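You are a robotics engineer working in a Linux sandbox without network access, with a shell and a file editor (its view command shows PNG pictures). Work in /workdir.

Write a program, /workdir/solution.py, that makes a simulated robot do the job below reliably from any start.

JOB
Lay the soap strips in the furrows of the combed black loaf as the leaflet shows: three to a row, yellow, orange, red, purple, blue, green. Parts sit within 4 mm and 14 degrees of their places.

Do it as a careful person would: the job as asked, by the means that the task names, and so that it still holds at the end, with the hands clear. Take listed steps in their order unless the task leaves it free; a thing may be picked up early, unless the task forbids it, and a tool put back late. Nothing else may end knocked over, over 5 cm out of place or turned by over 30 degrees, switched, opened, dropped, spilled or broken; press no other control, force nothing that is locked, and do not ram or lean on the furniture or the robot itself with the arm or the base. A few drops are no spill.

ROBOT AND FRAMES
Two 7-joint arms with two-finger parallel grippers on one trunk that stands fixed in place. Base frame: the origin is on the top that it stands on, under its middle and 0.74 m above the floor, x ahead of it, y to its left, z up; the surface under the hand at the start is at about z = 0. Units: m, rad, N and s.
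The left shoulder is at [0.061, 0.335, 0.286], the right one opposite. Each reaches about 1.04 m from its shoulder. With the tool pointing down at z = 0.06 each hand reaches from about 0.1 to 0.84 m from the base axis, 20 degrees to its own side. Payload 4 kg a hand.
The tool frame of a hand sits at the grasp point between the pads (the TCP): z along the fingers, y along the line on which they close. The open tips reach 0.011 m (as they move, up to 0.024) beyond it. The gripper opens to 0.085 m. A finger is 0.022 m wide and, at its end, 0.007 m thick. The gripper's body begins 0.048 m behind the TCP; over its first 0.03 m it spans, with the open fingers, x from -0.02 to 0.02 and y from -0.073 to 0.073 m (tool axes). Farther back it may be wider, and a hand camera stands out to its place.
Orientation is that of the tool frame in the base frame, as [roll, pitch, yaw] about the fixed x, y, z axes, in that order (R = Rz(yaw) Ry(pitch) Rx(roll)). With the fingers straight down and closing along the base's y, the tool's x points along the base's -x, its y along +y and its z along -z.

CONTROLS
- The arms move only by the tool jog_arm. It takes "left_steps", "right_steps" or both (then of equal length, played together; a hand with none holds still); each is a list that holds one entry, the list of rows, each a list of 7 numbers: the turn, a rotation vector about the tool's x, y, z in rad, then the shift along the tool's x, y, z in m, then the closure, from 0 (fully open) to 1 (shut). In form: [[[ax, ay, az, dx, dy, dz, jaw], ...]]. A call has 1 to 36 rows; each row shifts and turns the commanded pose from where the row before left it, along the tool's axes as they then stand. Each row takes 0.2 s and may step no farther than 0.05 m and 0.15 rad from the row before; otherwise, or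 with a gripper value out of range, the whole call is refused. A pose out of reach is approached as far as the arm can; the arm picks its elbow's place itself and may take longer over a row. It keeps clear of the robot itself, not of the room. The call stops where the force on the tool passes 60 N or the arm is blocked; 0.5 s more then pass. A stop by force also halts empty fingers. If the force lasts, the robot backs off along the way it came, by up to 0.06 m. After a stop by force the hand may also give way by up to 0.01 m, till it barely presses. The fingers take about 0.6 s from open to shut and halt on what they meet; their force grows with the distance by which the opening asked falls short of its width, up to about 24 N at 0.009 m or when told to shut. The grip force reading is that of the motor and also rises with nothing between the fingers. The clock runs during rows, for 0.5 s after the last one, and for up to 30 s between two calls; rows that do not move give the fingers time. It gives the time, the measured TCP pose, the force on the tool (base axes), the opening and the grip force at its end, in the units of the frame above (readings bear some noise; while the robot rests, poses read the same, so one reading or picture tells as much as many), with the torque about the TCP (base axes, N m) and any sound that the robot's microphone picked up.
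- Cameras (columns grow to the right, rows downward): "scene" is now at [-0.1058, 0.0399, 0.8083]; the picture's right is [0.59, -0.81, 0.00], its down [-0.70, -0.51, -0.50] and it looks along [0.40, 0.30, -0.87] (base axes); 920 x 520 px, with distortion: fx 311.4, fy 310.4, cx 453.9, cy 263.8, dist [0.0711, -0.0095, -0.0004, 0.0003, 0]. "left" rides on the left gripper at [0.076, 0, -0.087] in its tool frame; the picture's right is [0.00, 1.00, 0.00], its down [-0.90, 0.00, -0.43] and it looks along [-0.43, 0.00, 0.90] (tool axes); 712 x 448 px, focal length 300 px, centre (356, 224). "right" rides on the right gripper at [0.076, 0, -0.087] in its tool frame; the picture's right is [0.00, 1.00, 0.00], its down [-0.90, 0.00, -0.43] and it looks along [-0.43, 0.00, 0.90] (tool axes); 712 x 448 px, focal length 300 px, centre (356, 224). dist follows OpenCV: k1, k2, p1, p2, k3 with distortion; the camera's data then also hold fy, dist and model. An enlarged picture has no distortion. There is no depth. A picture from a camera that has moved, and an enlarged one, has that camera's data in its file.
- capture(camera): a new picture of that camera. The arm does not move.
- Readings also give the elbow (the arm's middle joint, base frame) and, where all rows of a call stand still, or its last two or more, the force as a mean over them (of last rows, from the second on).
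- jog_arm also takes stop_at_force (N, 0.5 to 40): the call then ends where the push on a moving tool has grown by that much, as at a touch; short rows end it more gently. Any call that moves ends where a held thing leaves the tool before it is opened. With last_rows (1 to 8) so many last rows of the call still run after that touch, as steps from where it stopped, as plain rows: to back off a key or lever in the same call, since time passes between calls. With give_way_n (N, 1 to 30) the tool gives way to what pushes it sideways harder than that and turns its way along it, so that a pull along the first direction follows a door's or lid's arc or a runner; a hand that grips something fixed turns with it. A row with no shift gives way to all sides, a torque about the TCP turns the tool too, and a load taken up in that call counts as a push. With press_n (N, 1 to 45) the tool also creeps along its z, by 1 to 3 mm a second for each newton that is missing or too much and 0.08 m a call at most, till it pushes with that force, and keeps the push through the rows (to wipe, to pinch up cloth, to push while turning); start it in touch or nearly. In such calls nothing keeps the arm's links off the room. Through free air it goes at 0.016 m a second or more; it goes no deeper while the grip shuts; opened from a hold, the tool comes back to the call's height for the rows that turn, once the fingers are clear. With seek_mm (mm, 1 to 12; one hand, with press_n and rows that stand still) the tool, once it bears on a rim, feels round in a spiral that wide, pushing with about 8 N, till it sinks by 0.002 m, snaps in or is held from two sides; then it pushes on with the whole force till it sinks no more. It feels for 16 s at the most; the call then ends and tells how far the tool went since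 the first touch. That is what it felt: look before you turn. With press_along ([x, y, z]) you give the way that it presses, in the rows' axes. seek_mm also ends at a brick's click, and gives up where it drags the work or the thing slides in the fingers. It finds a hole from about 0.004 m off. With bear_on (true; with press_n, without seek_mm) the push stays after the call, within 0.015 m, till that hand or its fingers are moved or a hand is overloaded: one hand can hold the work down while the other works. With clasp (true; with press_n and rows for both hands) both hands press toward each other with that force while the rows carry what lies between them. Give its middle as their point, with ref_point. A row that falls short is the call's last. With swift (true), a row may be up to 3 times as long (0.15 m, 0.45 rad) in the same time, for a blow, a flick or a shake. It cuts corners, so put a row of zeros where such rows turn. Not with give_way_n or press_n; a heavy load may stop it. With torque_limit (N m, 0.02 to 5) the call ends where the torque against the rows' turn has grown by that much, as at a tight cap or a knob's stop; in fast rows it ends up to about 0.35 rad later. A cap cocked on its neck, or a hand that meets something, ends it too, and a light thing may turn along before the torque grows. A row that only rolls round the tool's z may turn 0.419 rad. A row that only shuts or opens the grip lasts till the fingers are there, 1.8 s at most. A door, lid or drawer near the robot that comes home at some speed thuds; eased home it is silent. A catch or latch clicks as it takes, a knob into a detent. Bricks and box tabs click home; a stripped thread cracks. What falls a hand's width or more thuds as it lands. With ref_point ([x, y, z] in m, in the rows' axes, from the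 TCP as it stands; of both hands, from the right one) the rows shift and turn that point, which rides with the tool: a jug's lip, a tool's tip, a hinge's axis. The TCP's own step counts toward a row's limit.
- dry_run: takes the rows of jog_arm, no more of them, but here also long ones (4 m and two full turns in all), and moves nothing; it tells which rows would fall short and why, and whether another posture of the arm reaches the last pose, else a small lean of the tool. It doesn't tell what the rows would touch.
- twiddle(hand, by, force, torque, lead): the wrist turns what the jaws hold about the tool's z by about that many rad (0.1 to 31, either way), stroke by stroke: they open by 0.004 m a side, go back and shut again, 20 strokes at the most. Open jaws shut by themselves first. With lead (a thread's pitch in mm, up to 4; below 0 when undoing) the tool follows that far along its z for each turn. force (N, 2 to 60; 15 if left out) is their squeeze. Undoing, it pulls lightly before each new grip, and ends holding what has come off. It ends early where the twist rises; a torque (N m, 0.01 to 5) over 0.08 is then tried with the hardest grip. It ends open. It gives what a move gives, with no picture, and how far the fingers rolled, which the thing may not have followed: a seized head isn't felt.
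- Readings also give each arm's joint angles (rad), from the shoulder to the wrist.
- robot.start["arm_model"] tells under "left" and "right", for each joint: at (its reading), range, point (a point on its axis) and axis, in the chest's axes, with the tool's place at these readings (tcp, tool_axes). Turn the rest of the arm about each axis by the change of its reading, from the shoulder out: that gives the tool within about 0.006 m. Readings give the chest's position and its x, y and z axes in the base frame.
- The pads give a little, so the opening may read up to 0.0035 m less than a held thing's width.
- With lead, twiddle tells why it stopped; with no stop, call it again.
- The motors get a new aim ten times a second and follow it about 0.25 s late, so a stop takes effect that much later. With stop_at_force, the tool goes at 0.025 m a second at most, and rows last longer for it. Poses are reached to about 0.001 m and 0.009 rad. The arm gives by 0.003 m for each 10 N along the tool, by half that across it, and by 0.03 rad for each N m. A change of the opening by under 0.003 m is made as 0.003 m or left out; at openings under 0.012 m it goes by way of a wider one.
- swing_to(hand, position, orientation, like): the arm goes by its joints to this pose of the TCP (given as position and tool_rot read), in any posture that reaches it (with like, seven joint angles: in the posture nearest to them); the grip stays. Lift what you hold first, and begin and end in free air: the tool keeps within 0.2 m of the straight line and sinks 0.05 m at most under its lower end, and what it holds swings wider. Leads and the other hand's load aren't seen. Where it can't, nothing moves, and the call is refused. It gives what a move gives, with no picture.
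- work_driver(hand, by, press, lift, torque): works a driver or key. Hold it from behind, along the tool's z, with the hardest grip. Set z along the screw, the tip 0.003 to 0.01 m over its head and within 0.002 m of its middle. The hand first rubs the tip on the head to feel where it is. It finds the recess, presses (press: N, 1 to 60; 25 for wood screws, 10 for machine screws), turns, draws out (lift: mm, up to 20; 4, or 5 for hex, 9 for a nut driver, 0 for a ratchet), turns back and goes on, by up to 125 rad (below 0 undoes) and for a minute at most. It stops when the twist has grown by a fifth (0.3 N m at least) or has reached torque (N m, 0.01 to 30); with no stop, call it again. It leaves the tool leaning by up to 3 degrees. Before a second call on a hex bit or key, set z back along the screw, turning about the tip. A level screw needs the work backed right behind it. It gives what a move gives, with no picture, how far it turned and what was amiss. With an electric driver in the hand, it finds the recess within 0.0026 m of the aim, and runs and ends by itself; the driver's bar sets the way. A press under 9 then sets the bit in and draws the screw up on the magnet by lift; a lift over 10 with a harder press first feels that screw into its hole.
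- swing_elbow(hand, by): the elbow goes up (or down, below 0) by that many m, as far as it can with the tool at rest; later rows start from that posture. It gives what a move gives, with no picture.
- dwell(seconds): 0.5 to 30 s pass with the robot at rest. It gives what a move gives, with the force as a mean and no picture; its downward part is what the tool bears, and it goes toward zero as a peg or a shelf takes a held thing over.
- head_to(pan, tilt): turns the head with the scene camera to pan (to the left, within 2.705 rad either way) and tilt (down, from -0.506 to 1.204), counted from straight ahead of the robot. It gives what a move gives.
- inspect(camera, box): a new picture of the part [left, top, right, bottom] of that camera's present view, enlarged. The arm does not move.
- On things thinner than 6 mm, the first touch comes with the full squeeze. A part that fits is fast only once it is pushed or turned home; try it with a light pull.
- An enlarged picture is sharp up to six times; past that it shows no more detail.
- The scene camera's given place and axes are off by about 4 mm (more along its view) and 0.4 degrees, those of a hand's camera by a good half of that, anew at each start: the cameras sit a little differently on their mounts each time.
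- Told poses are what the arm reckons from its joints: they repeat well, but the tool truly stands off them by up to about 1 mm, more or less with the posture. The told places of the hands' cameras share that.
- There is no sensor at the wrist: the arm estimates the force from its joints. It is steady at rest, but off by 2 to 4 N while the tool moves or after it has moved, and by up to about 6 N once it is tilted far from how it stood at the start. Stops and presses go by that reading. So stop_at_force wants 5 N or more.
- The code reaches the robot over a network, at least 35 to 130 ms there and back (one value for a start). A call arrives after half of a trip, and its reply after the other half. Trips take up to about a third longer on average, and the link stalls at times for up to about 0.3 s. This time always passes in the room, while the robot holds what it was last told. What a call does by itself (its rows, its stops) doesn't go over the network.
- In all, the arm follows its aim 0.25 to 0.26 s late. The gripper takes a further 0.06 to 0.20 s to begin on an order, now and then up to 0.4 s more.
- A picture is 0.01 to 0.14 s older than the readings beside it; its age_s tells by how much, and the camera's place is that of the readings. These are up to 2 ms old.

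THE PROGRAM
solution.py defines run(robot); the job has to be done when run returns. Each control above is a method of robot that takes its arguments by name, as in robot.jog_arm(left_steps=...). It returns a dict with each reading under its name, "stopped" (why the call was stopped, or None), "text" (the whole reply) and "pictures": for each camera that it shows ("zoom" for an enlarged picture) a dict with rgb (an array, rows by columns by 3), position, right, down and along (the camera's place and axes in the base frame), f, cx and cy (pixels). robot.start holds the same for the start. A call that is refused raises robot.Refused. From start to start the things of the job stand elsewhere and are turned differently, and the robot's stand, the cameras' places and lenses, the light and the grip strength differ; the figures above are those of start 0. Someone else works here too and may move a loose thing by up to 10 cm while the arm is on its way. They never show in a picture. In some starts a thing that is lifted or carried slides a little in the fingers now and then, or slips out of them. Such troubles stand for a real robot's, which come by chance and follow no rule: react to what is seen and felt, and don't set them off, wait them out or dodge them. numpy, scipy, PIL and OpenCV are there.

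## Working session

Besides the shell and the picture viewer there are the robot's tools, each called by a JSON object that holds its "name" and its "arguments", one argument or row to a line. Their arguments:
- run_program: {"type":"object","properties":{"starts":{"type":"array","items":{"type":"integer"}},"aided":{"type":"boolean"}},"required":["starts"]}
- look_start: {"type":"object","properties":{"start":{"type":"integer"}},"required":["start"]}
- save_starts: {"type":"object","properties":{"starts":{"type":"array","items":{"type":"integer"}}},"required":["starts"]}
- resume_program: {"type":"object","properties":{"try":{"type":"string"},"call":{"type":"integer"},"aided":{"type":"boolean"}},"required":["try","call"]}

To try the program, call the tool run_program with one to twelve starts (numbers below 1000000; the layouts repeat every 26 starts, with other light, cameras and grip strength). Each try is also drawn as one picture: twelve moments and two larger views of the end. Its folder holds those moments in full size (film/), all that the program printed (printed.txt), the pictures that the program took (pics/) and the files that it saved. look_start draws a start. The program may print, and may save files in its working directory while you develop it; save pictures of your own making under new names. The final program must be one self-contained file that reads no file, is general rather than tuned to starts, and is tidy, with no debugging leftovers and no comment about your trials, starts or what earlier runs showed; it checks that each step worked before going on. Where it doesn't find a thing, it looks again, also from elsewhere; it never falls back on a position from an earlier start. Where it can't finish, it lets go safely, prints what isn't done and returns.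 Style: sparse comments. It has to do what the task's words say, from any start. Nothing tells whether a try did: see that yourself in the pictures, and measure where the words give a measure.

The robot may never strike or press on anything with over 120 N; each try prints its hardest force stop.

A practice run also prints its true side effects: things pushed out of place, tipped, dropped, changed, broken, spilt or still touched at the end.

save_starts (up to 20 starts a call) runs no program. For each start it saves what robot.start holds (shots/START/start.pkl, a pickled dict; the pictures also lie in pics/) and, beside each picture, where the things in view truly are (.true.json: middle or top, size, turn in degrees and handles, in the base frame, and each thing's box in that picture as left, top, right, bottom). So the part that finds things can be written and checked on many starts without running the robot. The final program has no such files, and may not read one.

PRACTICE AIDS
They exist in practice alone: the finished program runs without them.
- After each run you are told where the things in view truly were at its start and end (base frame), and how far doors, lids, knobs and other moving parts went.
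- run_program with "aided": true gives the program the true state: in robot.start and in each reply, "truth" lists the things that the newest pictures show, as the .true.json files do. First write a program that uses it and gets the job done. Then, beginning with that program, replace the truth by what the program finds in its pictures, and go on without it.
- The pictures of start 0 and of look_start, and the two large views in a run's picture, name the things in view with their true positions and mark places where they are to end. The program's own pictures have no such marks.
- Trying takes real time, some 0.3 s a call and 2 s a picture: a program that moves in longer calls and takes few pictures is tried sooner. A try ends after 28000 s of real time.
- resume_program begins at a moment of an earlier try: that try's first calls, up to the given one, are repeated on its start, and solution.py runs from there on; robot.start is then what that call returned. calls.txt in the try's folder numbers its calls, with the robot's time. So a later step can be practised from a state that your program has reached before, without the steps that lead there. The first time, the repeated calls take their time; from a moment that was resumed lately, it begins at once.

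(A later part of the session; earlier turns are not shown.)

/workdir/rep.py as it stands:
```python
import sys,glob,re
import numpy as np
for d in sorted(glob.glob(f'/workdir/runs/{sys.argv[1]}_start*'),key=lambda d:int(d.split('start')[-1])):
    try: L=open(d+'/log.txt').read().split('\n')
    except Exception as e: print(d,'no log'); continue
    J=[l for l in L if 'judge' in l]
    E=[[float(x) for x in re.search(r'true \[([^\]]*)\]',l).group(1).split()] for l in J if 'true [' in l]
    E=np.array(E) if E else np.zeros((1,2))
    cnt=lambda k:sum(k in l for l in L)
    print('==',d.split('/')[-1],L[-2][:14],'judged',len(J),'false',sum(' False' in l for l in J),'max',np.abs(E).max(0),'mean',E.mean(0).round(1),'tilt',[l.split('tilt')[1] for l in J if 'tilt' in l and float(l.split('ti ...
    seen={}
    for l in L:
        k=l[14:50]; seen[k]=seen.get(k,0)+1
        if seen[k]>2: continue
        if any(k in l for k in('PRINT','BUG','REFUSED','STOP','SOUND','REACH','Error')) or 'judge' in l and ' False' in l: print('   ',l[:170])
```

{"name": "run_program", "arguments": {
  "starts": [130,133,136,164,139,144,151,153,131,140,147,149],
  "aided": true
}}

```text
start 130: the program ran to its end; ended at 745 s after 559 calls; force stops 0; side effects: none; picture: runs/043_start130/film.png
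truly, at the start (base frame, m): yellow soap strip middle [0.269, 0.418, 0.007], turned -41.0 degrees; yellow soap strip middle [0.281, 0.745, 0.007], turned 127.0 degrees; yellow soap strip middle [0.118, 0.621, 0.007], turned -65.0 degrees; orange soap strip middle [0.391, 0.706, 0.007], turned -23.0 degrees; orange soap strip middle [0.244, 0.329, 0.007], turned 19.0 degrees; orange soap strip middle [0.153, 0.162, 0.007], turned 151.0 degrees; red soap strip middle [0.239, 0.245, 0.007], turned 19.0 degrees; red soap strip middle [0.23, 0.536, 0.007], turned 4.0 degrees; red soap strip middle [0.49, 0.425, 0.007], turned -67.0 degrees; purple soap strip middle [0.054, 0.66, 0.007], turned -81.0 degrees; purple soap strip middle [0.443, 0.789, 0.007], turned 0.0 degrees; purple soap strip middle [0.124, 0.494, 0.007], turned 114.0 degrees; blue soap strip middle [0.265, 0.581, 0.007], turned 0.0 degrees; blue soap strip middle [0.166, 0.263, 0.007], turned -85.0 degrees; blue soap strip middle [0.38, 0.231, 0.007], turned 105.0 degrees; green soap strip middle [0.281, 0.148, 0.007], turned 7.0 degrees
truly, at the end (base frame, m): yellow soap strip middle [0.426, 0.579, 0.099], turned -90.0 degrees; yellow soap strip middle [0.425, 0.383, 0.099], turned 90.0 degrees; yellow soap strip middle [0.426, 0.481, 0.099], turned -90.0 degrees; orange soap strip middle [0.411, 0.578, 0.099], turned -90.0 degrees; orange soap strip middle [0.411, 0.482, 0.099], turned 90.0 degrees; orange soap strip middle [0.411, 0.382, 0.099], turned 90.0 degrees; red soap strip middle [0.397, 0.482, 0.099], turned 90.0 degrees; red soap strip middle [0.396, 0.383, 0.099], turned -90.0 degrees; red soap strip middle [0.396, 0.579, 0.099], turned -90.0 degrees; purple soap strip middle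 [0.382, 0.48, 0.099], turned -90.0 degrees; purple soap strip middle [0.381, 0.384, 0.099], turned -90.0 degrees; purple soap strip middle [0.381, 0.579, 0.099], turned 90.0 degrees; blue soap strip middle [0.367, 0.383, 0.099], turned -90.0 degrees; blue soap strip middle [0.367, 0.578, 0.099], turned -90.0 degrees; blue soap strip middle [0.366, 0.481, 0.099], turned 90.0 degrees; green soap strip middle [0.352, 0.48, 0.099], turned 90.0 degrees

start 133: the program ran to its end; ended at 997 s after 680 calls; force stops 0; side effects: none; picture: runs/043_start133/film.png
truly, at the start (base frame, m): yellow soap strip middle [0.256, 0.248, 0.007], turned 1.0 degrees; yellow soap strip middle [0.396, 0.542, 0.007], turned -160.0 degrees; orange soap strip middle [0.256, 0.432, 0.007], turned -11.0 degrees; orange soap strip middle [0.136, 0.159, 0.007], turned 117.0 degrees; orange soap strip middle [0.338, 0.002, 0.007], turned -170.0 degrees; red soap strip middle [0.138, 0.039, 0.007], turned -162.0 degrees; red soap strip middle [0.26, 0.371, 0.007], turned -21.0 degrees; red soap strip middle [0.259, 0.116, 0.007], turned 18.0 degrees; purple soap strip middle [0.507, 0.398, 0.007], turned -90.0 degrees; purple soap strip middle [0.235, 0.193, 0.007], turned -15.0 degrees; blue soap strip middle [0.137, 0.303, 0.007], turned -104.0 degrees; blue soap strip middle [0.18, -0.054, 0.007], turned 113.0 degrees; blue soap strip middle [0.474, -0.011, 0.007], turned 91.0 degrees; green soap strip middle [0.326, 0.06, 0.007], turned 163.0 degrees; green soap strip middle [0.276, 0.51, 0.007], turned 18.0 degrees; green soap strip middle [0.247, 0.303, 0.007], turned 0.0 degrees
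truly, at the end (base frame, m): yellow soap strip middle [0.425, 0.38, 0.099], turned 90.0 degrees; yellow soap strip middle [0.426, 0.281, 0.099], turned 90.0 degrees; yellow soap strip middle [0.426, 0.182, 0.099], turned 90.0 degrees; orange soap strip middle [0.411, 0.38, 0.099], turned -90.0 degrees; orange soap strip middle [0.411, 0.28, 0.099], turned -90.0 degrees; orange soap strip middle [0.412, 0.183, 0.099], turned -90.0 degrees; red soap strip middle [0.396, 0.28, 0.099], turned -91.0 degrees; red soap strip middle [0.396, 0.38, 0.099], turned 90.0 degrees; red soap strip middle [0.396, 0.182, 0.099], turned 90.0 degrees; purple soap strip middle [0.381, 0.378, 0.099], turned 90.0 degrees; purple soap strip middle [0.381, 0.28, 0.099], turned -90.0 degrees; purple soap strip middle [0.382, 0.185, 0.099], turned 90.0 degrees; blue soap strip middle [0.366, 0.377, 0.099], turned -90.0 degrees; blue soap strip middle [0.367, 0.279, 0.099], turned -90.0 degrees; blue soap strip middle [0.366, 0.182, 0.099], turned 90.0 degrees; green soap strip middle [0.352, 0.378, 0.099], turned -90.0 degrees

start 136: the program ran to its end; ended at 711 s after 521 calls; force stops 0; side effects: none; picture: runs/043_start136/film.png
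truly, at the start (base frame, m): yellow soap strip middle [0.253, 0.028, 0.007], turned -2.0 degrees; yellow soap strip middle [0.103, 0.207, 0.007], turned -84.0 degrees; yellow soap strip middle [0.369, 0.328, 0.007], turned 136.0 degrees; orange soap strip middle [0.264, 0.189, 0.007], turned -15.0 degrees; orange soap strip middle [0.268, -0.077, 0.007], turned 24.0 degrees; orange soap strip middle [0.375, -0.163, 0.007], turned 171.0 degrees; red soap strip middle [0.125, -0.082, 0.007], turned 24.0 degrees; red soap strip middle [0.254, 0.09, 0.007], turned 15.0 degrees; red soap strip middle [0.501, 0.005, 0.007], turned -86.0 degrees; purple soap strip middle [0.262, 0.336, 0.007], turned 47.0 degrees; purple soap strip middle [0.472, 0.359, 0.007], turned -151.0 degrees; purple soap strip middle [0.253, -0.013, 0.007], turned 9.0 degrees; blue soap strip middle [0.261, 0.234, 0.007], turned -4.0 degrees; blue soap strip middle [0.321, -0.246, 0.007], turned 22.0 degrees; blue soap strip middle [0.531, -0.238, 0.007], turned 121.0 degrees; green soap strip middle [0.179, -0.168, 0.007], turned 144.0 degrees
truly, at the end (base frame, m): yellow soap strip middle [0.426, -0.017, 0.099], turned 90.0 degrees; yellow soap strip middle [0.425, 0.18, 0.099], turned 90.0 degrees; yellow soap strip middle [0.426, 0.082, 0.099], turned 90.0 degrees; orange soap strip middle [0.411, -0.017, 0.099], turned -90.0 degrees; orange soap strip middle [0.411, 0.081, 0.099], turned 90.0 degrees; orange soap strip middle [0.411, 0.179, 0.099], turned -90.0 degrees; red soap strip middle [0.397, 0.082, 0.099], turned -90.0 degrees; red soap strip middle [0.397, -0.017, 0.099], turned -90.0 degrees; red soap strip middle [0.397, 0.178, 0.099], turned 90.0 degrees; purple soap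 strip middle [0.381, 0.178, 0.099], turned 90.0 degrees; purple soap strip middle [0.381, -0.015, 0.099], turned 90.0 degrees; purple soap strip middle [0.381, 0.081, 0.099], turned 91.0 degrees; blue soap strip middle [0.367, 0.081, 0.099], turned -90.0 degrees; blue soap strip middle [0.366, 0.179, 0.099], turned 90.0 degrees; blue soap strip middle [0.367, -0.018, 0.099], turned 90.0 degrees; green soap strip middle [0.352, -0.015, 0.099], turned -90.0 degrees

start 164: the program ran to its end; ended at 964 s after 621 calls; force stops 0; side effects: none; picture: runs/043_start164/film.png
truly, at the start (base frame, m): yellow soap strip middle [0.088, -0.159, 0.007], turned 77.0 degrees; yellow soap strip middle [0.304, 0.32, 0.007], turned -18.0 degrees; yellow soap strip middle [0.361, 0.379, 0.007], turned -13.0 degrees; orange soap strip middle [0.15, 0.019, 0.007], turned 69.0 degrees; orange soap strip middle [0.22, -0.078, 0.007], turned -3.0 degrees; orange soap strip middle [0.48, -0.148, 0.007], turned -79.0 degrees; red soap strip middle [0.149, -0.265, 0.007], turned -166.0 degrees; red soap strip middle [0.24, 0.142, 0.007], turned 1.0 degrees; red soap strip middle [0.26, 0.014, 0.007], turned -11.0 degrees; purple soap strip middle [0.092, 0.165, 0.007], turned 129.0 degrees; purple soap strip middle [0.177, 0.388, 0.007], turned 13.0 degrees; purple soap strip middle [0.239, 0.075, 0.007], turned 13.0 degrees; blue soap strip middle [0.222, 0.209, 0.007], turned 12.0 degrees; blue soap strip middle [0.209, -0.139, 0.007], turned 19.0 degrees; blue soap strip middle [0.391, -0.254, 0.007], turned 1.0 degrees; green soap strip middle [0.409, -0.167, 0.007], turned -70.0 degrees
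truly, at the end (base frame, m): yellow soap strip middle [0.426, -0.017, 0.099], turned 90.0 degrees; yellow soap strip middle [0.426, 0.18, 0.099], turned 90.0 degrees; yellow soap strip middle [0.426, 0.08, 0.099], turned -90.0 degrees; orange soap strip middle [0.412, 0.081, 0.099], turned 90.0 degrees; orange soap strip middle [0.411, -0.017, 0.099], turned 90.0 degrees; orange soap strip middle [0.411, 0.178, 0.099], turned -90.0 degrees; red soap strip middle [0.396, 0.177, 0.099], turned -90.0 degrees; red soap strip middle [0.396, 0.082, 0.099], turned 90.0 degrees; red soap strip middle [0.397, -0.018, 0.099], turned 90.0 degrees; purple soap strip middle [0.382, -0.018, 0.099], turned 90.0 degrees; purple soap strip middle [0.382, 0.179, 0.099], turned 90.0 degrees; purple soap strip middle [0.382, 0.079, 0.099], turned 90.0 degrees; blue soap strip middle [0.367, -0.018, 0.099], turned 90.0 degrees; blue soap strip middle [0.366, 0.178, 0.099], turned 90.0 degrees; blue soap strip middle [0.367, 0.08, 0.099], turned 90.0 degrees; green soap strip middle [0.352, -0.018, 0.099], turned -90.0 degrees

start 139: the program ran to its end; ended at 802 s after 606 calls; force stops 0; side effects: none; picture: runs/043_start139/film.png
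truly, at the start (base frame, m): yellow soap strip middle [0.256, 0.458, 0.007], turned -5.0 degrees; yellow soap strip middle [0.216, 0.682, 0.007], turned 1.0 degrees; yellow soap strip middle [0.45, 0.712, 0.007], turned 12.0 degrees; orange soap strip middle [0.09, 0.574, 0.007], turned -161.0 degrees; orange soap strip middle [0.516, 0.215, 0.007], turned -16.0 degrees; orange soap strip middle [0.494, 0.474, 0.007], turned 100.0 degrees; red soap strip middle [0.388, 0.247, 0.007], turned 166.0 degrees; red soap strip middle [0.125, 0.419, 0.007], turned 76.0 degrees; red soap strip middle [0.168, 0.372, 0.007], turned 89.0 degrees; purple soap strip middle [0.205, 0.633, 0.007], turned -163.0 degrees; purple soap strip middle [0.313, 0.731, 0.007], turned 7.0 degrees; purple soap strip middle [0.249, 0.416, 0.007], turned 1.0 degrees; blue soap strip middle [0.242, 0.576, 0.007], turned 12.0 degrees; blue soap strip middle [0.244, 0.352, 0.007], turned 138.0 degrees; blue soap strip middle [0.324, 0.171, 0.007], turned -124.0 degrees; green soap strip middle [0.179, 0.201, 0.007], turned -151.0 degrees
truly, at the end (base frame, m): yellow soap strip middle [0.426, 0.579, 0.099], turned -90.0 degrees; yellow soap strip middle [0.427, 0.385, 0.099], turned -90.0 degrees; yellow soap strip middle [0.426, 0.482, 0.099], turned -90.0 degrees; orange soap strip middle [0.411, 0.48, 0.099], turned 90.0 degrees; orange soap strip middle [0.411, 0.383, 0.099], turned 90.0 degrees; orange soap strip middle [0.411, 0.58, 0.099], turned 90.0 degrees; red soap strip middle [0.396, 0.48, 0.099], turned -89.0 degrees; red soap strip middle [0.396, 0.58, 0.099], turned 90.0 degrees; red soap strip middle [0.396, 0.382, 0.099], turned 90.0 degrees; purple soap strip middle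 [0.382, 0.381, 0.099], turned 90.0 degrees; purple soap strip middle [0.382, 0.482, 0.099], turned -89.0 degrees; purple soap strip middle [0.381, 0.578, 0.099], turned -90.0 degrees; blue soap strip middle [0.367, 0.383, 0.099], turned -89.0 degrees; blue soap strip middle [0.366, 0.579, 0.099], turned 90.0 degrees; blue soap strip middle [0.367, 0.482, 0.099], turned -91.0 degrees; green soap strip middle [0.351, 0.578, 0.099], turned -90.0 degrees

start 144: the program ran to its end; ended at 752 s after 565 calls; force stops 0; side effects: none; picture: runs/043_start144/film.png
truly, at the start (base frame, m): yellow soap strip middle [0.269, 0.147, 0.007], turned -157.0 degrees; yellow soap strip middle [0.242, 0.38, 0.007], turned 1.0 degrees; yellow soap strip middle [0.476, 0.334, 0.007], turned -85.0 degrees; orange soap strip middle [0.248, 0.211, 0.007], turned -5.0 degrees; orange soap strip middle [0.26, -0.047, 0.007], turned -176.0 degrees; orange soap strip middle [0.192, -0.275, 0.007], turned 71.0 degrees; red soap strip middle [0.463, -0.188, 0.007], turned -97.0 degrees; red soap strip middle [0.487, 0.121, 0.007], turned 77.0 degrees; red soap strip middle [0.22, -0.133, 0.007], turned -112.0 degrees; purple soap strip middle [0.23, 0.343, 0.007], turned -178.0 degrees; purple soap strip middle [0.389, 0.365, 0.007], turned -16.0 degrees; purple soap strip middle [0.243, 0.069, 0.007], turned 26.0 degrees; blue soap strip middle [0.128, 0.003, 0.007], turned 80.0 degrees; blue soap strip middle [0.362, -0.143, 0.007], turned -9.0 degrees; blue soap strip middle [0.384, -0.221, 0.007], turned 158.0 degrees; green soap strip middle [0.249, -0.202, 0.007], turned 0.0 degrees
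truly, at the end (base frame, m): yellow soap strip middle [0.426, 0.081, 0.099], turned -90.0 degrees; yellow soap strip middle [0.426, 0.179, 0.099], turned -90.0 degrees; yellow soap strip middle [0.426, -0.017, 0.099], turned -90.0 degrees; orange soap strip middle [0.411, -0.016, 0.099], turned -90.0 degrees; orange soap strip middle [0.411, 0.08, 0.099], turned -90.0 degrees; orange soap strip middle [0.411, 0.179, 0.099], turned 90.0 degrees; red soap strip middle [0.396, 0.18, 0.099], turned -90.0 degrees; red soap strip middle [0.396, -0.015, 0.099], turned 90.0 degrees; red soap strip middle [0.396, 0.082, 0.099], turned -90.0 degrees; purple soap strip middle [0.382, 0.179, 0.099], turned 91.0 degrees; purple soap strip middle [0.382, 0.081, 0.099], turned -90.0 degrees; purple soap strip middle [0.381, -0.015, 0.099], turned 90.0 degrees; blue soap strip middle [0.367, 0.08, 0.099], turned 90.0 degrees; blue soap strip middle [0.367, 0.178, 0.099], turned -90.0 degrees; blue soap strip middle [0.366, -0.018, 0.099], turned -90.0 degrees; green soap strip middle [0.352, 0.179, 0.099], turned 90.0 degrees

start 151: the program ran to its end; ended at 975 s after 734 calls; force stops 0; side effects: none; picture: runs/043_start151/film.png
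truly, at the start (base frame, m): yellow soap strip middle [0.231, 0.454, 0.007], turned -5.0 degrees; yellow soap strip middle [0.061, 0.677, 0.007], turned 32.0 degrees; yellow soap strip middle [0.457, 0.724, 0.007], turned -6.0 degrees; orange soap strip middle [0.228, 0.633, 0.007], turned 13.0 degrees; orange soap strip middle [0.233, 0.332, 0.007], turned 4.0 degrees; orange soap strip middle [0.382, 0.233, 0.007], turned -178.0 degrees; red soap strip middle [0.489, 0.185, 0.007], turned 142.0 degrees; red soap strip middle [0.149, 0.538, 0.007], turned -173.0 degrees; red soap strip middle [0.221, 0.368, 0.007], turned 0.0 degrees; purple soap strip middle [0.48, 0.535, 0.007], turned 92.0 degrees; purple soap strip middle [0.287, 0.747, 0.007], turned -47.0 degrees; purple soap strip middle [0.119, 0.477, 0.007], turned 33.0 degrees; blue soap strip middle [0.262, 0.592, 0.007], turned 2.0 degrees; blue soap strip middle [0.198, 0.28, 0.007], turned -2.0 degrees; blue soap strip middle [0.291, 0.194, 0.007], turned -97.0 degrees; green soap strip middle [0.195, 0.115, 0.007], turned -136.0 degrees
truly, at the end (base frame, m): yellow soap strip middle [0.426, 0.577, 0.099], turned -90.0 degrees; yellow soap strip middle [0.425, 0.479, 0.099], turned -90.0 degrees; yellow soap strip middle [0.426, 0.383, 0.099], turned -89.0 degrees; orange soap strip middle [0.412, 0.382, 0.099], turned -90.0 degrees; orange soap strip middle [0.411, 0.578, 0.099], turned 90.0 degrees; orange soap strip middle [0.411, 0.479, 0.099], turned -90.0 degrees; red soap strip middle [0.396, 0.381, 0.099], turned -90.0 degrees; red soap strip middle [0.396, 0.481, 0.099], turned -90.0 degrees; red soap strip middle [0.396, 0.578, 0.099], turned 90.0 degrees; purple soap strip middle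 [0.381, 0.578, 0.099], turned -90.0 degrees; purple soap strip middle [0.382, 0.383, 0.099], turned -90.0 degrees; purple soap strip middle [0.382, 0.482, 0.099], turned -90.0 degrees; blue soap strip middle [0.367, 0.382, 0.099], turned 90.0 degrees; blue soap strip middle [0.366, 0.48, 0.099], turned -90.0 degrees; blue soap strip middle [0.366, 0.581, 0.099], turned -90.0 degrees; green soap strip middle [0.352, 0.578, 0.099], turned -90.0 degrees

start 153: the program ran to its end; ended at 947 s after 680 calls; force stops 0; side effects: none; picture: runs/043_start153/film.png
truly, at the start (base frame, m): yellow soap strip middle [0.262, 0.453, 0.007], turned -180.0 degrees; yellow soap strip middle [0.092, 0.521, 0.007], turned -98.0 degrees; yellow soap strip middle [0.302, 0.756, 0.007], turned 44.0 degrees; orange soap strip middle [0.257, 0.638, 0.007], turned 5.0 degrees; orange soap strip middle [0.167, 0.328, 0.007], turned 0.0 degrees; orange soap strip middle [0.269, 0.256, 0.007], turned 76.0 degrees; red soap strip middle [0.467, 0.25, 0.007], turned -166.0 degrees; red soap strip middle [0.268, 0.554, 0.007], turned -19.0 degrees; red soap strip middle [0.235, 0.381, 0.007], turned 16.0 degrees; purple soap strip middle [0.537, 0.767, 0.007], turned 171.0 degrees; purple soap strip middle [0.489, 0.667, 0.007], turned -102.0 degrees; purple soap strip middle [0.148, 0.266, 0.007], turned 179.0 degrees; blue soap strip middle [0.123, 0.723, 0.007], turned -125.0 degrees; blue soap strip middle [0.145, 0.418, 0.007], turned -77.0 degrees; blue soap strip middle [0.465, 0.192, 0.007], turned 3.0 degrees; green soap strip middle [0.359, 0.227, 0.007], turned -136.0 degrees
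truly, at the end (base frame, m): yellow soap strip middle [0.426, 0.579, 0.099], turned -90.0 degrees; yellow soap strip middle [0.427, 0.482, 0.099], turned 90.0 degrees; yellow soap strip middle [0.426, 0.384, 0.099], turned -90.0 degrees; orange soap strip middle [0.412, 0.383, 0.099], turned -90.0 degrees; orange soap strip middle [0.412, 0.58, 0.099], turned 90.0 degrees; orange soap strip middle [0.411, 0.482, 0.099], turned 90.0 degrees; red soap strip middle [0.396, 0.481, 0.099], turned -89.0 degrees; red soap strip middle [0.397, 0.385, 0.099], turned -90.0 degrees; red soap strip middle [0.397, 0.579, 0.099], turned 90.0 degrees; purple soap strip middle [0.381, 0.577, 0.099], turned 90.0 degrees; purple soap strip middle [0.381, 0.384, 0.099], turned -90.0 degrees; purple soap strip middle [0.382, 0.482, 0.099], turned 90.0 degrees; blue soap strip middle [0.367, 0.482, 0.099], turned 90.0 degrees; blue soap strip middle [0.367, 0.58, 0.099], turned -90.0 degrees; blue soap strip middle [0.366, 0.383, 0.099], turned 90.0 degrees; green soap strip middle [0.352, 0.481, 0.099], turned -90.0 degrees

start 131: the program ran to its end; ended at 705 s after 567 calls; force stops 0; side effects: none; picture: runs/043_start131/film.png
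truly, at the start (base frame, m): yellow soap strip middle [0.247, 0.063, 0.007], turned 4.0 degrees; yellow soap strip middle [0.166, 0.355, 0.007], turned 175.0 degrees; yellow soap strip middle [0.31, 0.358, 0.007], turned 69.0 degrees; orange soap strip middle [0.134, -0.043, 0.007], turned -82.0 degrees; orange soap strip middle [0.245, -0.072, 0.007], turned -8.0 degrees; orange soap strip middle [0.38, -0.15, 0.007], turned -5.0 degrees; red soap strip middle [0.144, -0.173, 0.007], turned 29.0 degrees; red soap strip middle [0.157, 0.091, 0.007], turned -86.0 degrees; red soap strip middle [0.242, -0.016, 0.007], turned 2.0 degrees; purple soap strip middle [0.261, 0.28, 0.007], turned -85.0 degrees; purple soap strip middle [0.441, 0.318, 0.007], turned 158.0 degrees; purple soap strip middle [0.236, 0.026, 0.007], turned 0.0 degrees; blue soap strip middle [0.261, 0.181, 0.007], turned -12.0 degrees; blue soap strip middle [0.254, -0.152, 0.007], turned -7.0 degrees; blue soap strip middle [0.462, -0.207, 0.007], turned 149.0 degrees; green soap strip middle [0.205, -0.241, 0.007], turned -18.0 degrees
truly, at the end (base frame, m): yellow soap strip middle [0.426, 0.179, 0.099], turned 90.0 degrees; yellow soap strip middle [0.426, -0.017, 0.099], turned 90.0 degrees; yellow soap strip middle [0.427, 0.08, 0.099], turned 90.0 degrees; orange soap strip middle [0.411, 0.081, 0.099], turned -90.0 degrees; orange soap strip middle [0.411, -0.015, 0.099], turned 90.0 degrees; orange soap strip middle [0.411, 0.178, 0.099], turned 90.0 degrees; red soap strip middle [0.397, 0.181, 0.099], turned 90.0 degrees; red soap strip middle [0.396, -0.017, 0.099], turned -90.0 degrees; red soap strip middle [0.397, 0.082, 0.099], turned -90.0 degrees; purple soap strip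 middle [0.382, 0.081, 0.099], turned -90.0 degrees; purple soap strip middle [0.382, 0.18, 0.099], turned 90.0 degrees; purple soap strip middle [0.382, -0.016, 0.099], turned 90.0 degrees; blue soap strip middle [0.367, 0.179, 0.099], turned 90.0 degrees; blue soap strip middle [0.367, 0.082, 0.099], turned 90.0 degrees; blue soap strip middle [0.367, -0.016, 0.099], turned 90.0 degrees; green soap strip middle [0.352, -0.015, 0.099], turned 90.0 degrees

start 140: the program ran to its end; ended at 972 s after 713 calls; force stops 0; side effects: none; picture: runs/043_start140/film.png
truly, at the start (base frame, m): yellow soap strip middle [0.261, 0.446, 0.007], turned 37.0 degrees; yellow soap strip middle [0.168, 0.628, 0.007], turned 97.0 degrees; yellow soap strip middle [0.506, 0.722, 0.007], turned -169.0 degrees; orange soap strip middle [0.118, 0.478, 0.007], turned -98.0 degrees; orange soap strip middle [0.206, 0.319, 0.007], turned 29.0 degrees; orange soap strip middle [0.179, 0.126, 0.007], turned 41.0 degrees; red soap strip middle [0.376, 0.163, 0.007], turned -10.0 degrees; red soap strip middle [0.37, 0.709, 0.007], turned -6.0 degrees; red soap strip middle [0.198, 0.251, 0.007], turned -18.0 degrees; purple soap strip middle [0.088, 0.726, 0.007], turned 132.0 degrees; purple soap strip middle [0.391, 0.754, 0.007], turned 10.0 degrees; purple soap strip middle [0.171, 0.388, 0.007], turned 2.0 degrees; blue soap strip middle [0.256, 0.565, 0.007], turned -1.0 degrees; blue soap strip middle [0.315, 0.257, 0.007], turned -177.0 degrees; blue soap strip middle [0.164, 0.19, 0.007], turned 2.0 degrees; green soap strip middle [0.527, 0.153, 0.007], turned 156.0 degrees
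truly, at the end (base frame, m): yellow soap strip middle [0.426, 0.578, 0.099], turned 90.0 degrees; yellow soap strip middle [0.426, 0.48, 0.099], turned 90.0 degrees; yellow soap strip middle [0.426, 0.382, 0.099], turned 90.0 degrees; orange soap strip middle [0.411, 0.382, 0.099], turned -90.0 degrees; orange soap strip middle [0.411, 0.48, 0.099], turned 90.0 degrees; orange soap strip middle [0.412, 0.578, 0.099], turned 90.0 degrees; red soap strip middle [0.396, 0.382, 0.099], turned 90.0 degrees; red soap strip middle [0.396, 0.577, 0.099], turned -91.0 degrees; red soap strip middle [0.396, 0.481, 0.099], turned -90.0 degrees; purple soap strip middle [0.381, 0.383, 0.099], turned 90.0 degrees; purple soap strip middle [0.381, 0.481, 0.099], turned -90.0 degrees; purple soap strip middle [0.382, 0.578, 0.099], turned 90.0 degrees; blue soap strip middle [0.367, 0.383, 0.099], turned -90.0 degrees; blue soap strip middle [0.367, 0.48, 0.099], turned -90.0 degrees; blue soap strip middle [0.367, 0.579, 0.099], turned 90.0 degrees; green soap strip middle [0.352, 0.48, 0.099], turned -90.0 degrees

start 147: the program ran to its end; ended at 609 s after 480 calls; force stops 0; side effects: none; picture: runs/043_start147/film.png
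truly, at the start (base frame, m): yellow soap strip middle [0.218, 0.046, 0.007], turned 16.0 degrees; yellow soap strip middle [0.274, 0.368, 0.007], turned -179.0 degrees; yellow soap strip middle [0.157, 0.227, 0.007], turned 69.0 degrees; orange soap strip middle [0.257, 0.23, 0.007], turned -3.0 degrees; orange soap strip middle [0.139, 0.04, 0.007], turned 83.0 degrees; orange soap strip middle [0.243, -0.199, 0.007], turned -91.0 degrees; red soap strip middle [0.552, -0.229, 0.007], turned -84.0 degrees; red soap strip middle [0.118, 0.115, 0.007], turned -177.0 degrees; red soap strip middle [0.105, -0.11, 0.007], turned 72.0 degrees; purple soap strip middle [0.388, 0.312, 0.007], turned 171.0 degrees; purple soap strip middle [0.391, 0.387, 0.007], turned 153.0 degrees; purple soap strip middle [0.259, -0.022, 0.007], turned 9.0 degrees; blue soap strip middle [0.251, 0.161, 0.007], turned 22.0 degrees; blue soap strip middle [0.255, -0.099, 0.007], turned 14.0 degrees; blue soap strip middle [0.423, -0.213, 0.007], turned -44.0 degrees; green soap strip middle [0.175, -0.212, 0.007], turned -124.0 degrees
truly, at the end (base frame, m): yellow soap strip middle [0.426, -0.017, 0.099], turned 91.0 degrees; yellow soap strip middle [0.426, 0.18, 0.099], turned 91.0 degrees; yellow soap strip middle [0.426, 0.081, 0.099], turned 91.0 degrees; orange soap strip middle [0.411, -0.016, 0.099], turned 90.0 degrees; orange soap strip middle [0.411, 0.08, 0.099], turned 91.0 degrees; orange soap strip middle [0.412, 0.179, 0.099], turned -90.0 degrees; red soap strip middle [0.396, 0.08, 0.099], turned -90.0 degrees; red soap strip middle [0.396, 0.179, 0.099], turned 91.0 degrees; red soap strip middle [0.396, -0.015, 0.099], turned 90.0 degrees; purple soap strip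 middle [0.382, 0.18, 0.099], turned -90.0 degrees; purple soap strip middle [0.382, 0.08, 0.099], turned 90.0 degrees; purple soap strip middle [0.382, -0.017, 0.099], turned -89.0 degrees; blue soap strip middle [0.367, 0.081, 0.099], turned 91.0 degrees; blue soap strip middle [0.367, 0.18, 0.099], turned 89.0 degrees; blue soap strip middle [0.366, -0.017, 0.099], turned 90.0 degrees; green soap strip middle [0.352, 0.179, 0.099], turned -89.0 degrees

start 149: the program ran to its end; ended at 730 s after 581 calls; force stops 0; side effects: none; picture: runs/043_start149/film.png
truly, at the start (base frame, m): yellow soap strip middle [0.12, 0.026, 0.007], turned 157.0 degrees; yellow soap strip middle [0.177, 0.376, 0.007], turned 3.0 degrees; yellow soap strip middle [0.267, 0.336, 0.007], turned 177.0 degrees; orange soap strip middle [0.273, 0.248, 0.007], turned 108.0 degrees; orange soap strip middle [0.245, 0.025, 0.007], turned -4.0 degrees; orange soap strip middle [0.484, -0.162, 0.007], turned 19.0 degrees; red soap strip middle [0.151, -0.072, 0.007], turned 168.0 degrees; red soap strip middle [0.23, 0.149, 0.007], turned -4.0 degrees; red soap strip middle [0.305, -0.129, 0.007], turned -4.0 degrees; purple soap strip middle [0.37, 0.39, 0.007], turned -176.0 degrees; purple soap strip middle [0.378, 0.312, 0.007], turned 13.0 degrees; purple soap strip middle [0.144, 0.153, 0.007], turned 108.0 degrees; blue soap strip middle [0.487, 0.304, 0.007], turned -94.0 degrees; blue soap strip middle [0.448, -0.239, 0.007], turned 6.0 degrees; blue soap strip middle [0.326, -0.218, 0.007], turned -165.0 degrees; green soap strip middle [0.17, -0.159, 0.007], turned -76.0 degrees
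truly, at the end (base frame, m): yellow soap strip middle [0.426, 0.081, 0.099], turned -90.0 degrees; yellow soap strip middle [0.426, 0.18, 0.099], turned -90.0 degrees; yellow soap strip middle [0.427, -0.016, 0.099], turned 90.0 degrees; orange soap strip middle [0.412, 0.081, 0.099], turned 90.0 degrees; orange soap strip middle [0.411, -0.016, 0.099], turned 90.0 degrees; orange soap strip middle [0.412, 0.178, 0.099], turned 90.0 degrees; red soap strip middle [0.397, 0.079, 0.099], turned 90.0 degrees; red soap strip middle [0.396, -0.018, 0.099], turned -90.0 degrees; red soap strip middle [0.397, 0.178, 0.099], turned 90.0 degrees; purple soap strip middle [0.381, 0.079, 0.099], turned -90.0 degrees; purple soap strip middle [0.382, 0.178, 0.099], turned 90.0 degrees; purple soap strip middle [0.381, -0.017, 0.099], turned 90.0 degrees; blue soap strip middle [0.367, 0.18, 0.099], turned -90.0 degrees; blue soap strip middle [0.367, 0.081, 0.099], turned 90.0 degrees; blue soap strip middle [0.367, -0.018, 0.099], turned -90.0 degrees; green soap strip middle [0.352, -0.015, 0.099], turned -90.0 degrees
```

```bash
cd /workdir && python rep.py 043 | grep -v "STOP\|SOUND\|held thing left\|injected\|found no"; for d in runs/043_*; do echo $d; tail -n 4 $d/printed.txt; done
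```

```text
== 043_start130 [ 559  744.7]  judged 18 false 0 max [0.8 1.7] mean [-0.  -0.3] tilt [] {'pick': 29, 'set_down': 11, 'drag': 2, 'look_at': 1, 'tidy_loaf': 1, 'calibrate': 1}
== 043_start131 [ 567  704.5]  judged 18 false 0 max [2.  2.5] mean [0.4 1.1] tilt [] {'pick': 28, 'set_down': 9, 'tidy_loaf': 1, 'calibrate': 2, 'swing': 1, 'forget': 1}
== 043_start133 [ 680  996.7]  judged 18 false 0 max [1.6 1.6] mean [ 0.6 -0.2] tilt [] {'pick': 39, 'set_down': 14, 'drag': 3, 'look_at': 5, 'turn_over': 2, 'tidy_loaf': 3, 'calibrate': 1}
== 043_start136 [ 521  710.5]  judged 18 false 0 max [1.2 1.2] mean [ 0.4 -0.1] tilt [] {'pick': 23, 'set_down': 4, 'drag': 6, 'look_at': 2, 'turn_over': 1, 'tidy_loaf': 1, 'calibrate': 2, 'forget': 2}
== 043_start139 [ 606  801.5]  judged 18 false 0 max [2.1 1.8] mean [ 0.9 -0.1] tilt [] {'pick': 35, 'set_down': 14, 'drag': 3, 'look_at': 4, 'tidy_loaf': 1, 'calibrate': 1}
== 043_start140 [ 713  972.4]  judged 18 false 0 max [1.2 1.3] mean [ 0.3 -0.4] tilt [] {'pick': 42, 'set_down': 14, 'drag': 4, 'look_at': 2, 'tidy_loaf': 2, 'calibrate': 1, 'forget': 4}
== 043_start144 [ 565  752.3]  judged 18 false 0 max [1.6 1.5] mean [0.5 0.3] tilt [] {'pick': 28, 'set_down': 10, 'drag': 5, 'look_at': 2, 'tidy_loaf': 1, 'calibrate': 2, 'rake': 1}
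    [  26   56.0] PRINT a yellow strip lies out of reach
== 043_start147 [ 480  609.2]  judged 18 false 0 max [1.3 1.3] mean [0.4 0.3] tilt [] {'pick': 22, 'set_down': 4, 'drag': 2, 'look_at': 1, 'tidy_loaf': 1, 'calibrate': 2}
== 043_start149 [ 581  730.1]  judged 18 false 0 max [1.2 1.8] mean [ 0.4 -0.2] tilt [] {'pick': 30, 'set_down': 6, 'drag': 2, 'look_at': 2, 'turn_over': 1, 'tidy_loaf': 1, 'calibrate': 2, 'forget': 2}
== 043_start151 [ 734  975.0]  judged 18 false 0 max [2.4 2.3] mean [ 1.2 -0.7] tilt [] {'pick': 41, 'set_down': 14, 'drag': 2, 'look_at': 1, 'turn_over': 3, 'tidy_loaf': 3, 'calibrate': 1, 'forget': 1}
== 043_start153 [ 680  947.2]  judged 18 false 0 max [1.2 2.2] mean [ 0. -0.] tilt [] {'pick': 39, 'set_down': 14, 'drag': 4, 'look_at': 4, 'turn_over': 1, 'tidy_loaf': 1, 'calibrate': 1, 'forget': 1}
== 043_start164 [ 621  964.2]  judged 18 false 0 max [1.5 1.7] mean [-0.1 -0.3] tilt [] {'pick': 36, 'set_down': 9, 'drag': 15, 'look_at': 9, 'tidy_loaf': 1, 'calibrate': 2, 'forget': 2, 'rake': 5}
runs/043_start130
runs/043_start131
runs/043_start133
runs/043_start136
runs/043_start139
runs/043_start140
runs/043_start144
runs/043_start147
runs/043_start149
runs/043_start151
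runs/043_start153
runs/043_start164
```

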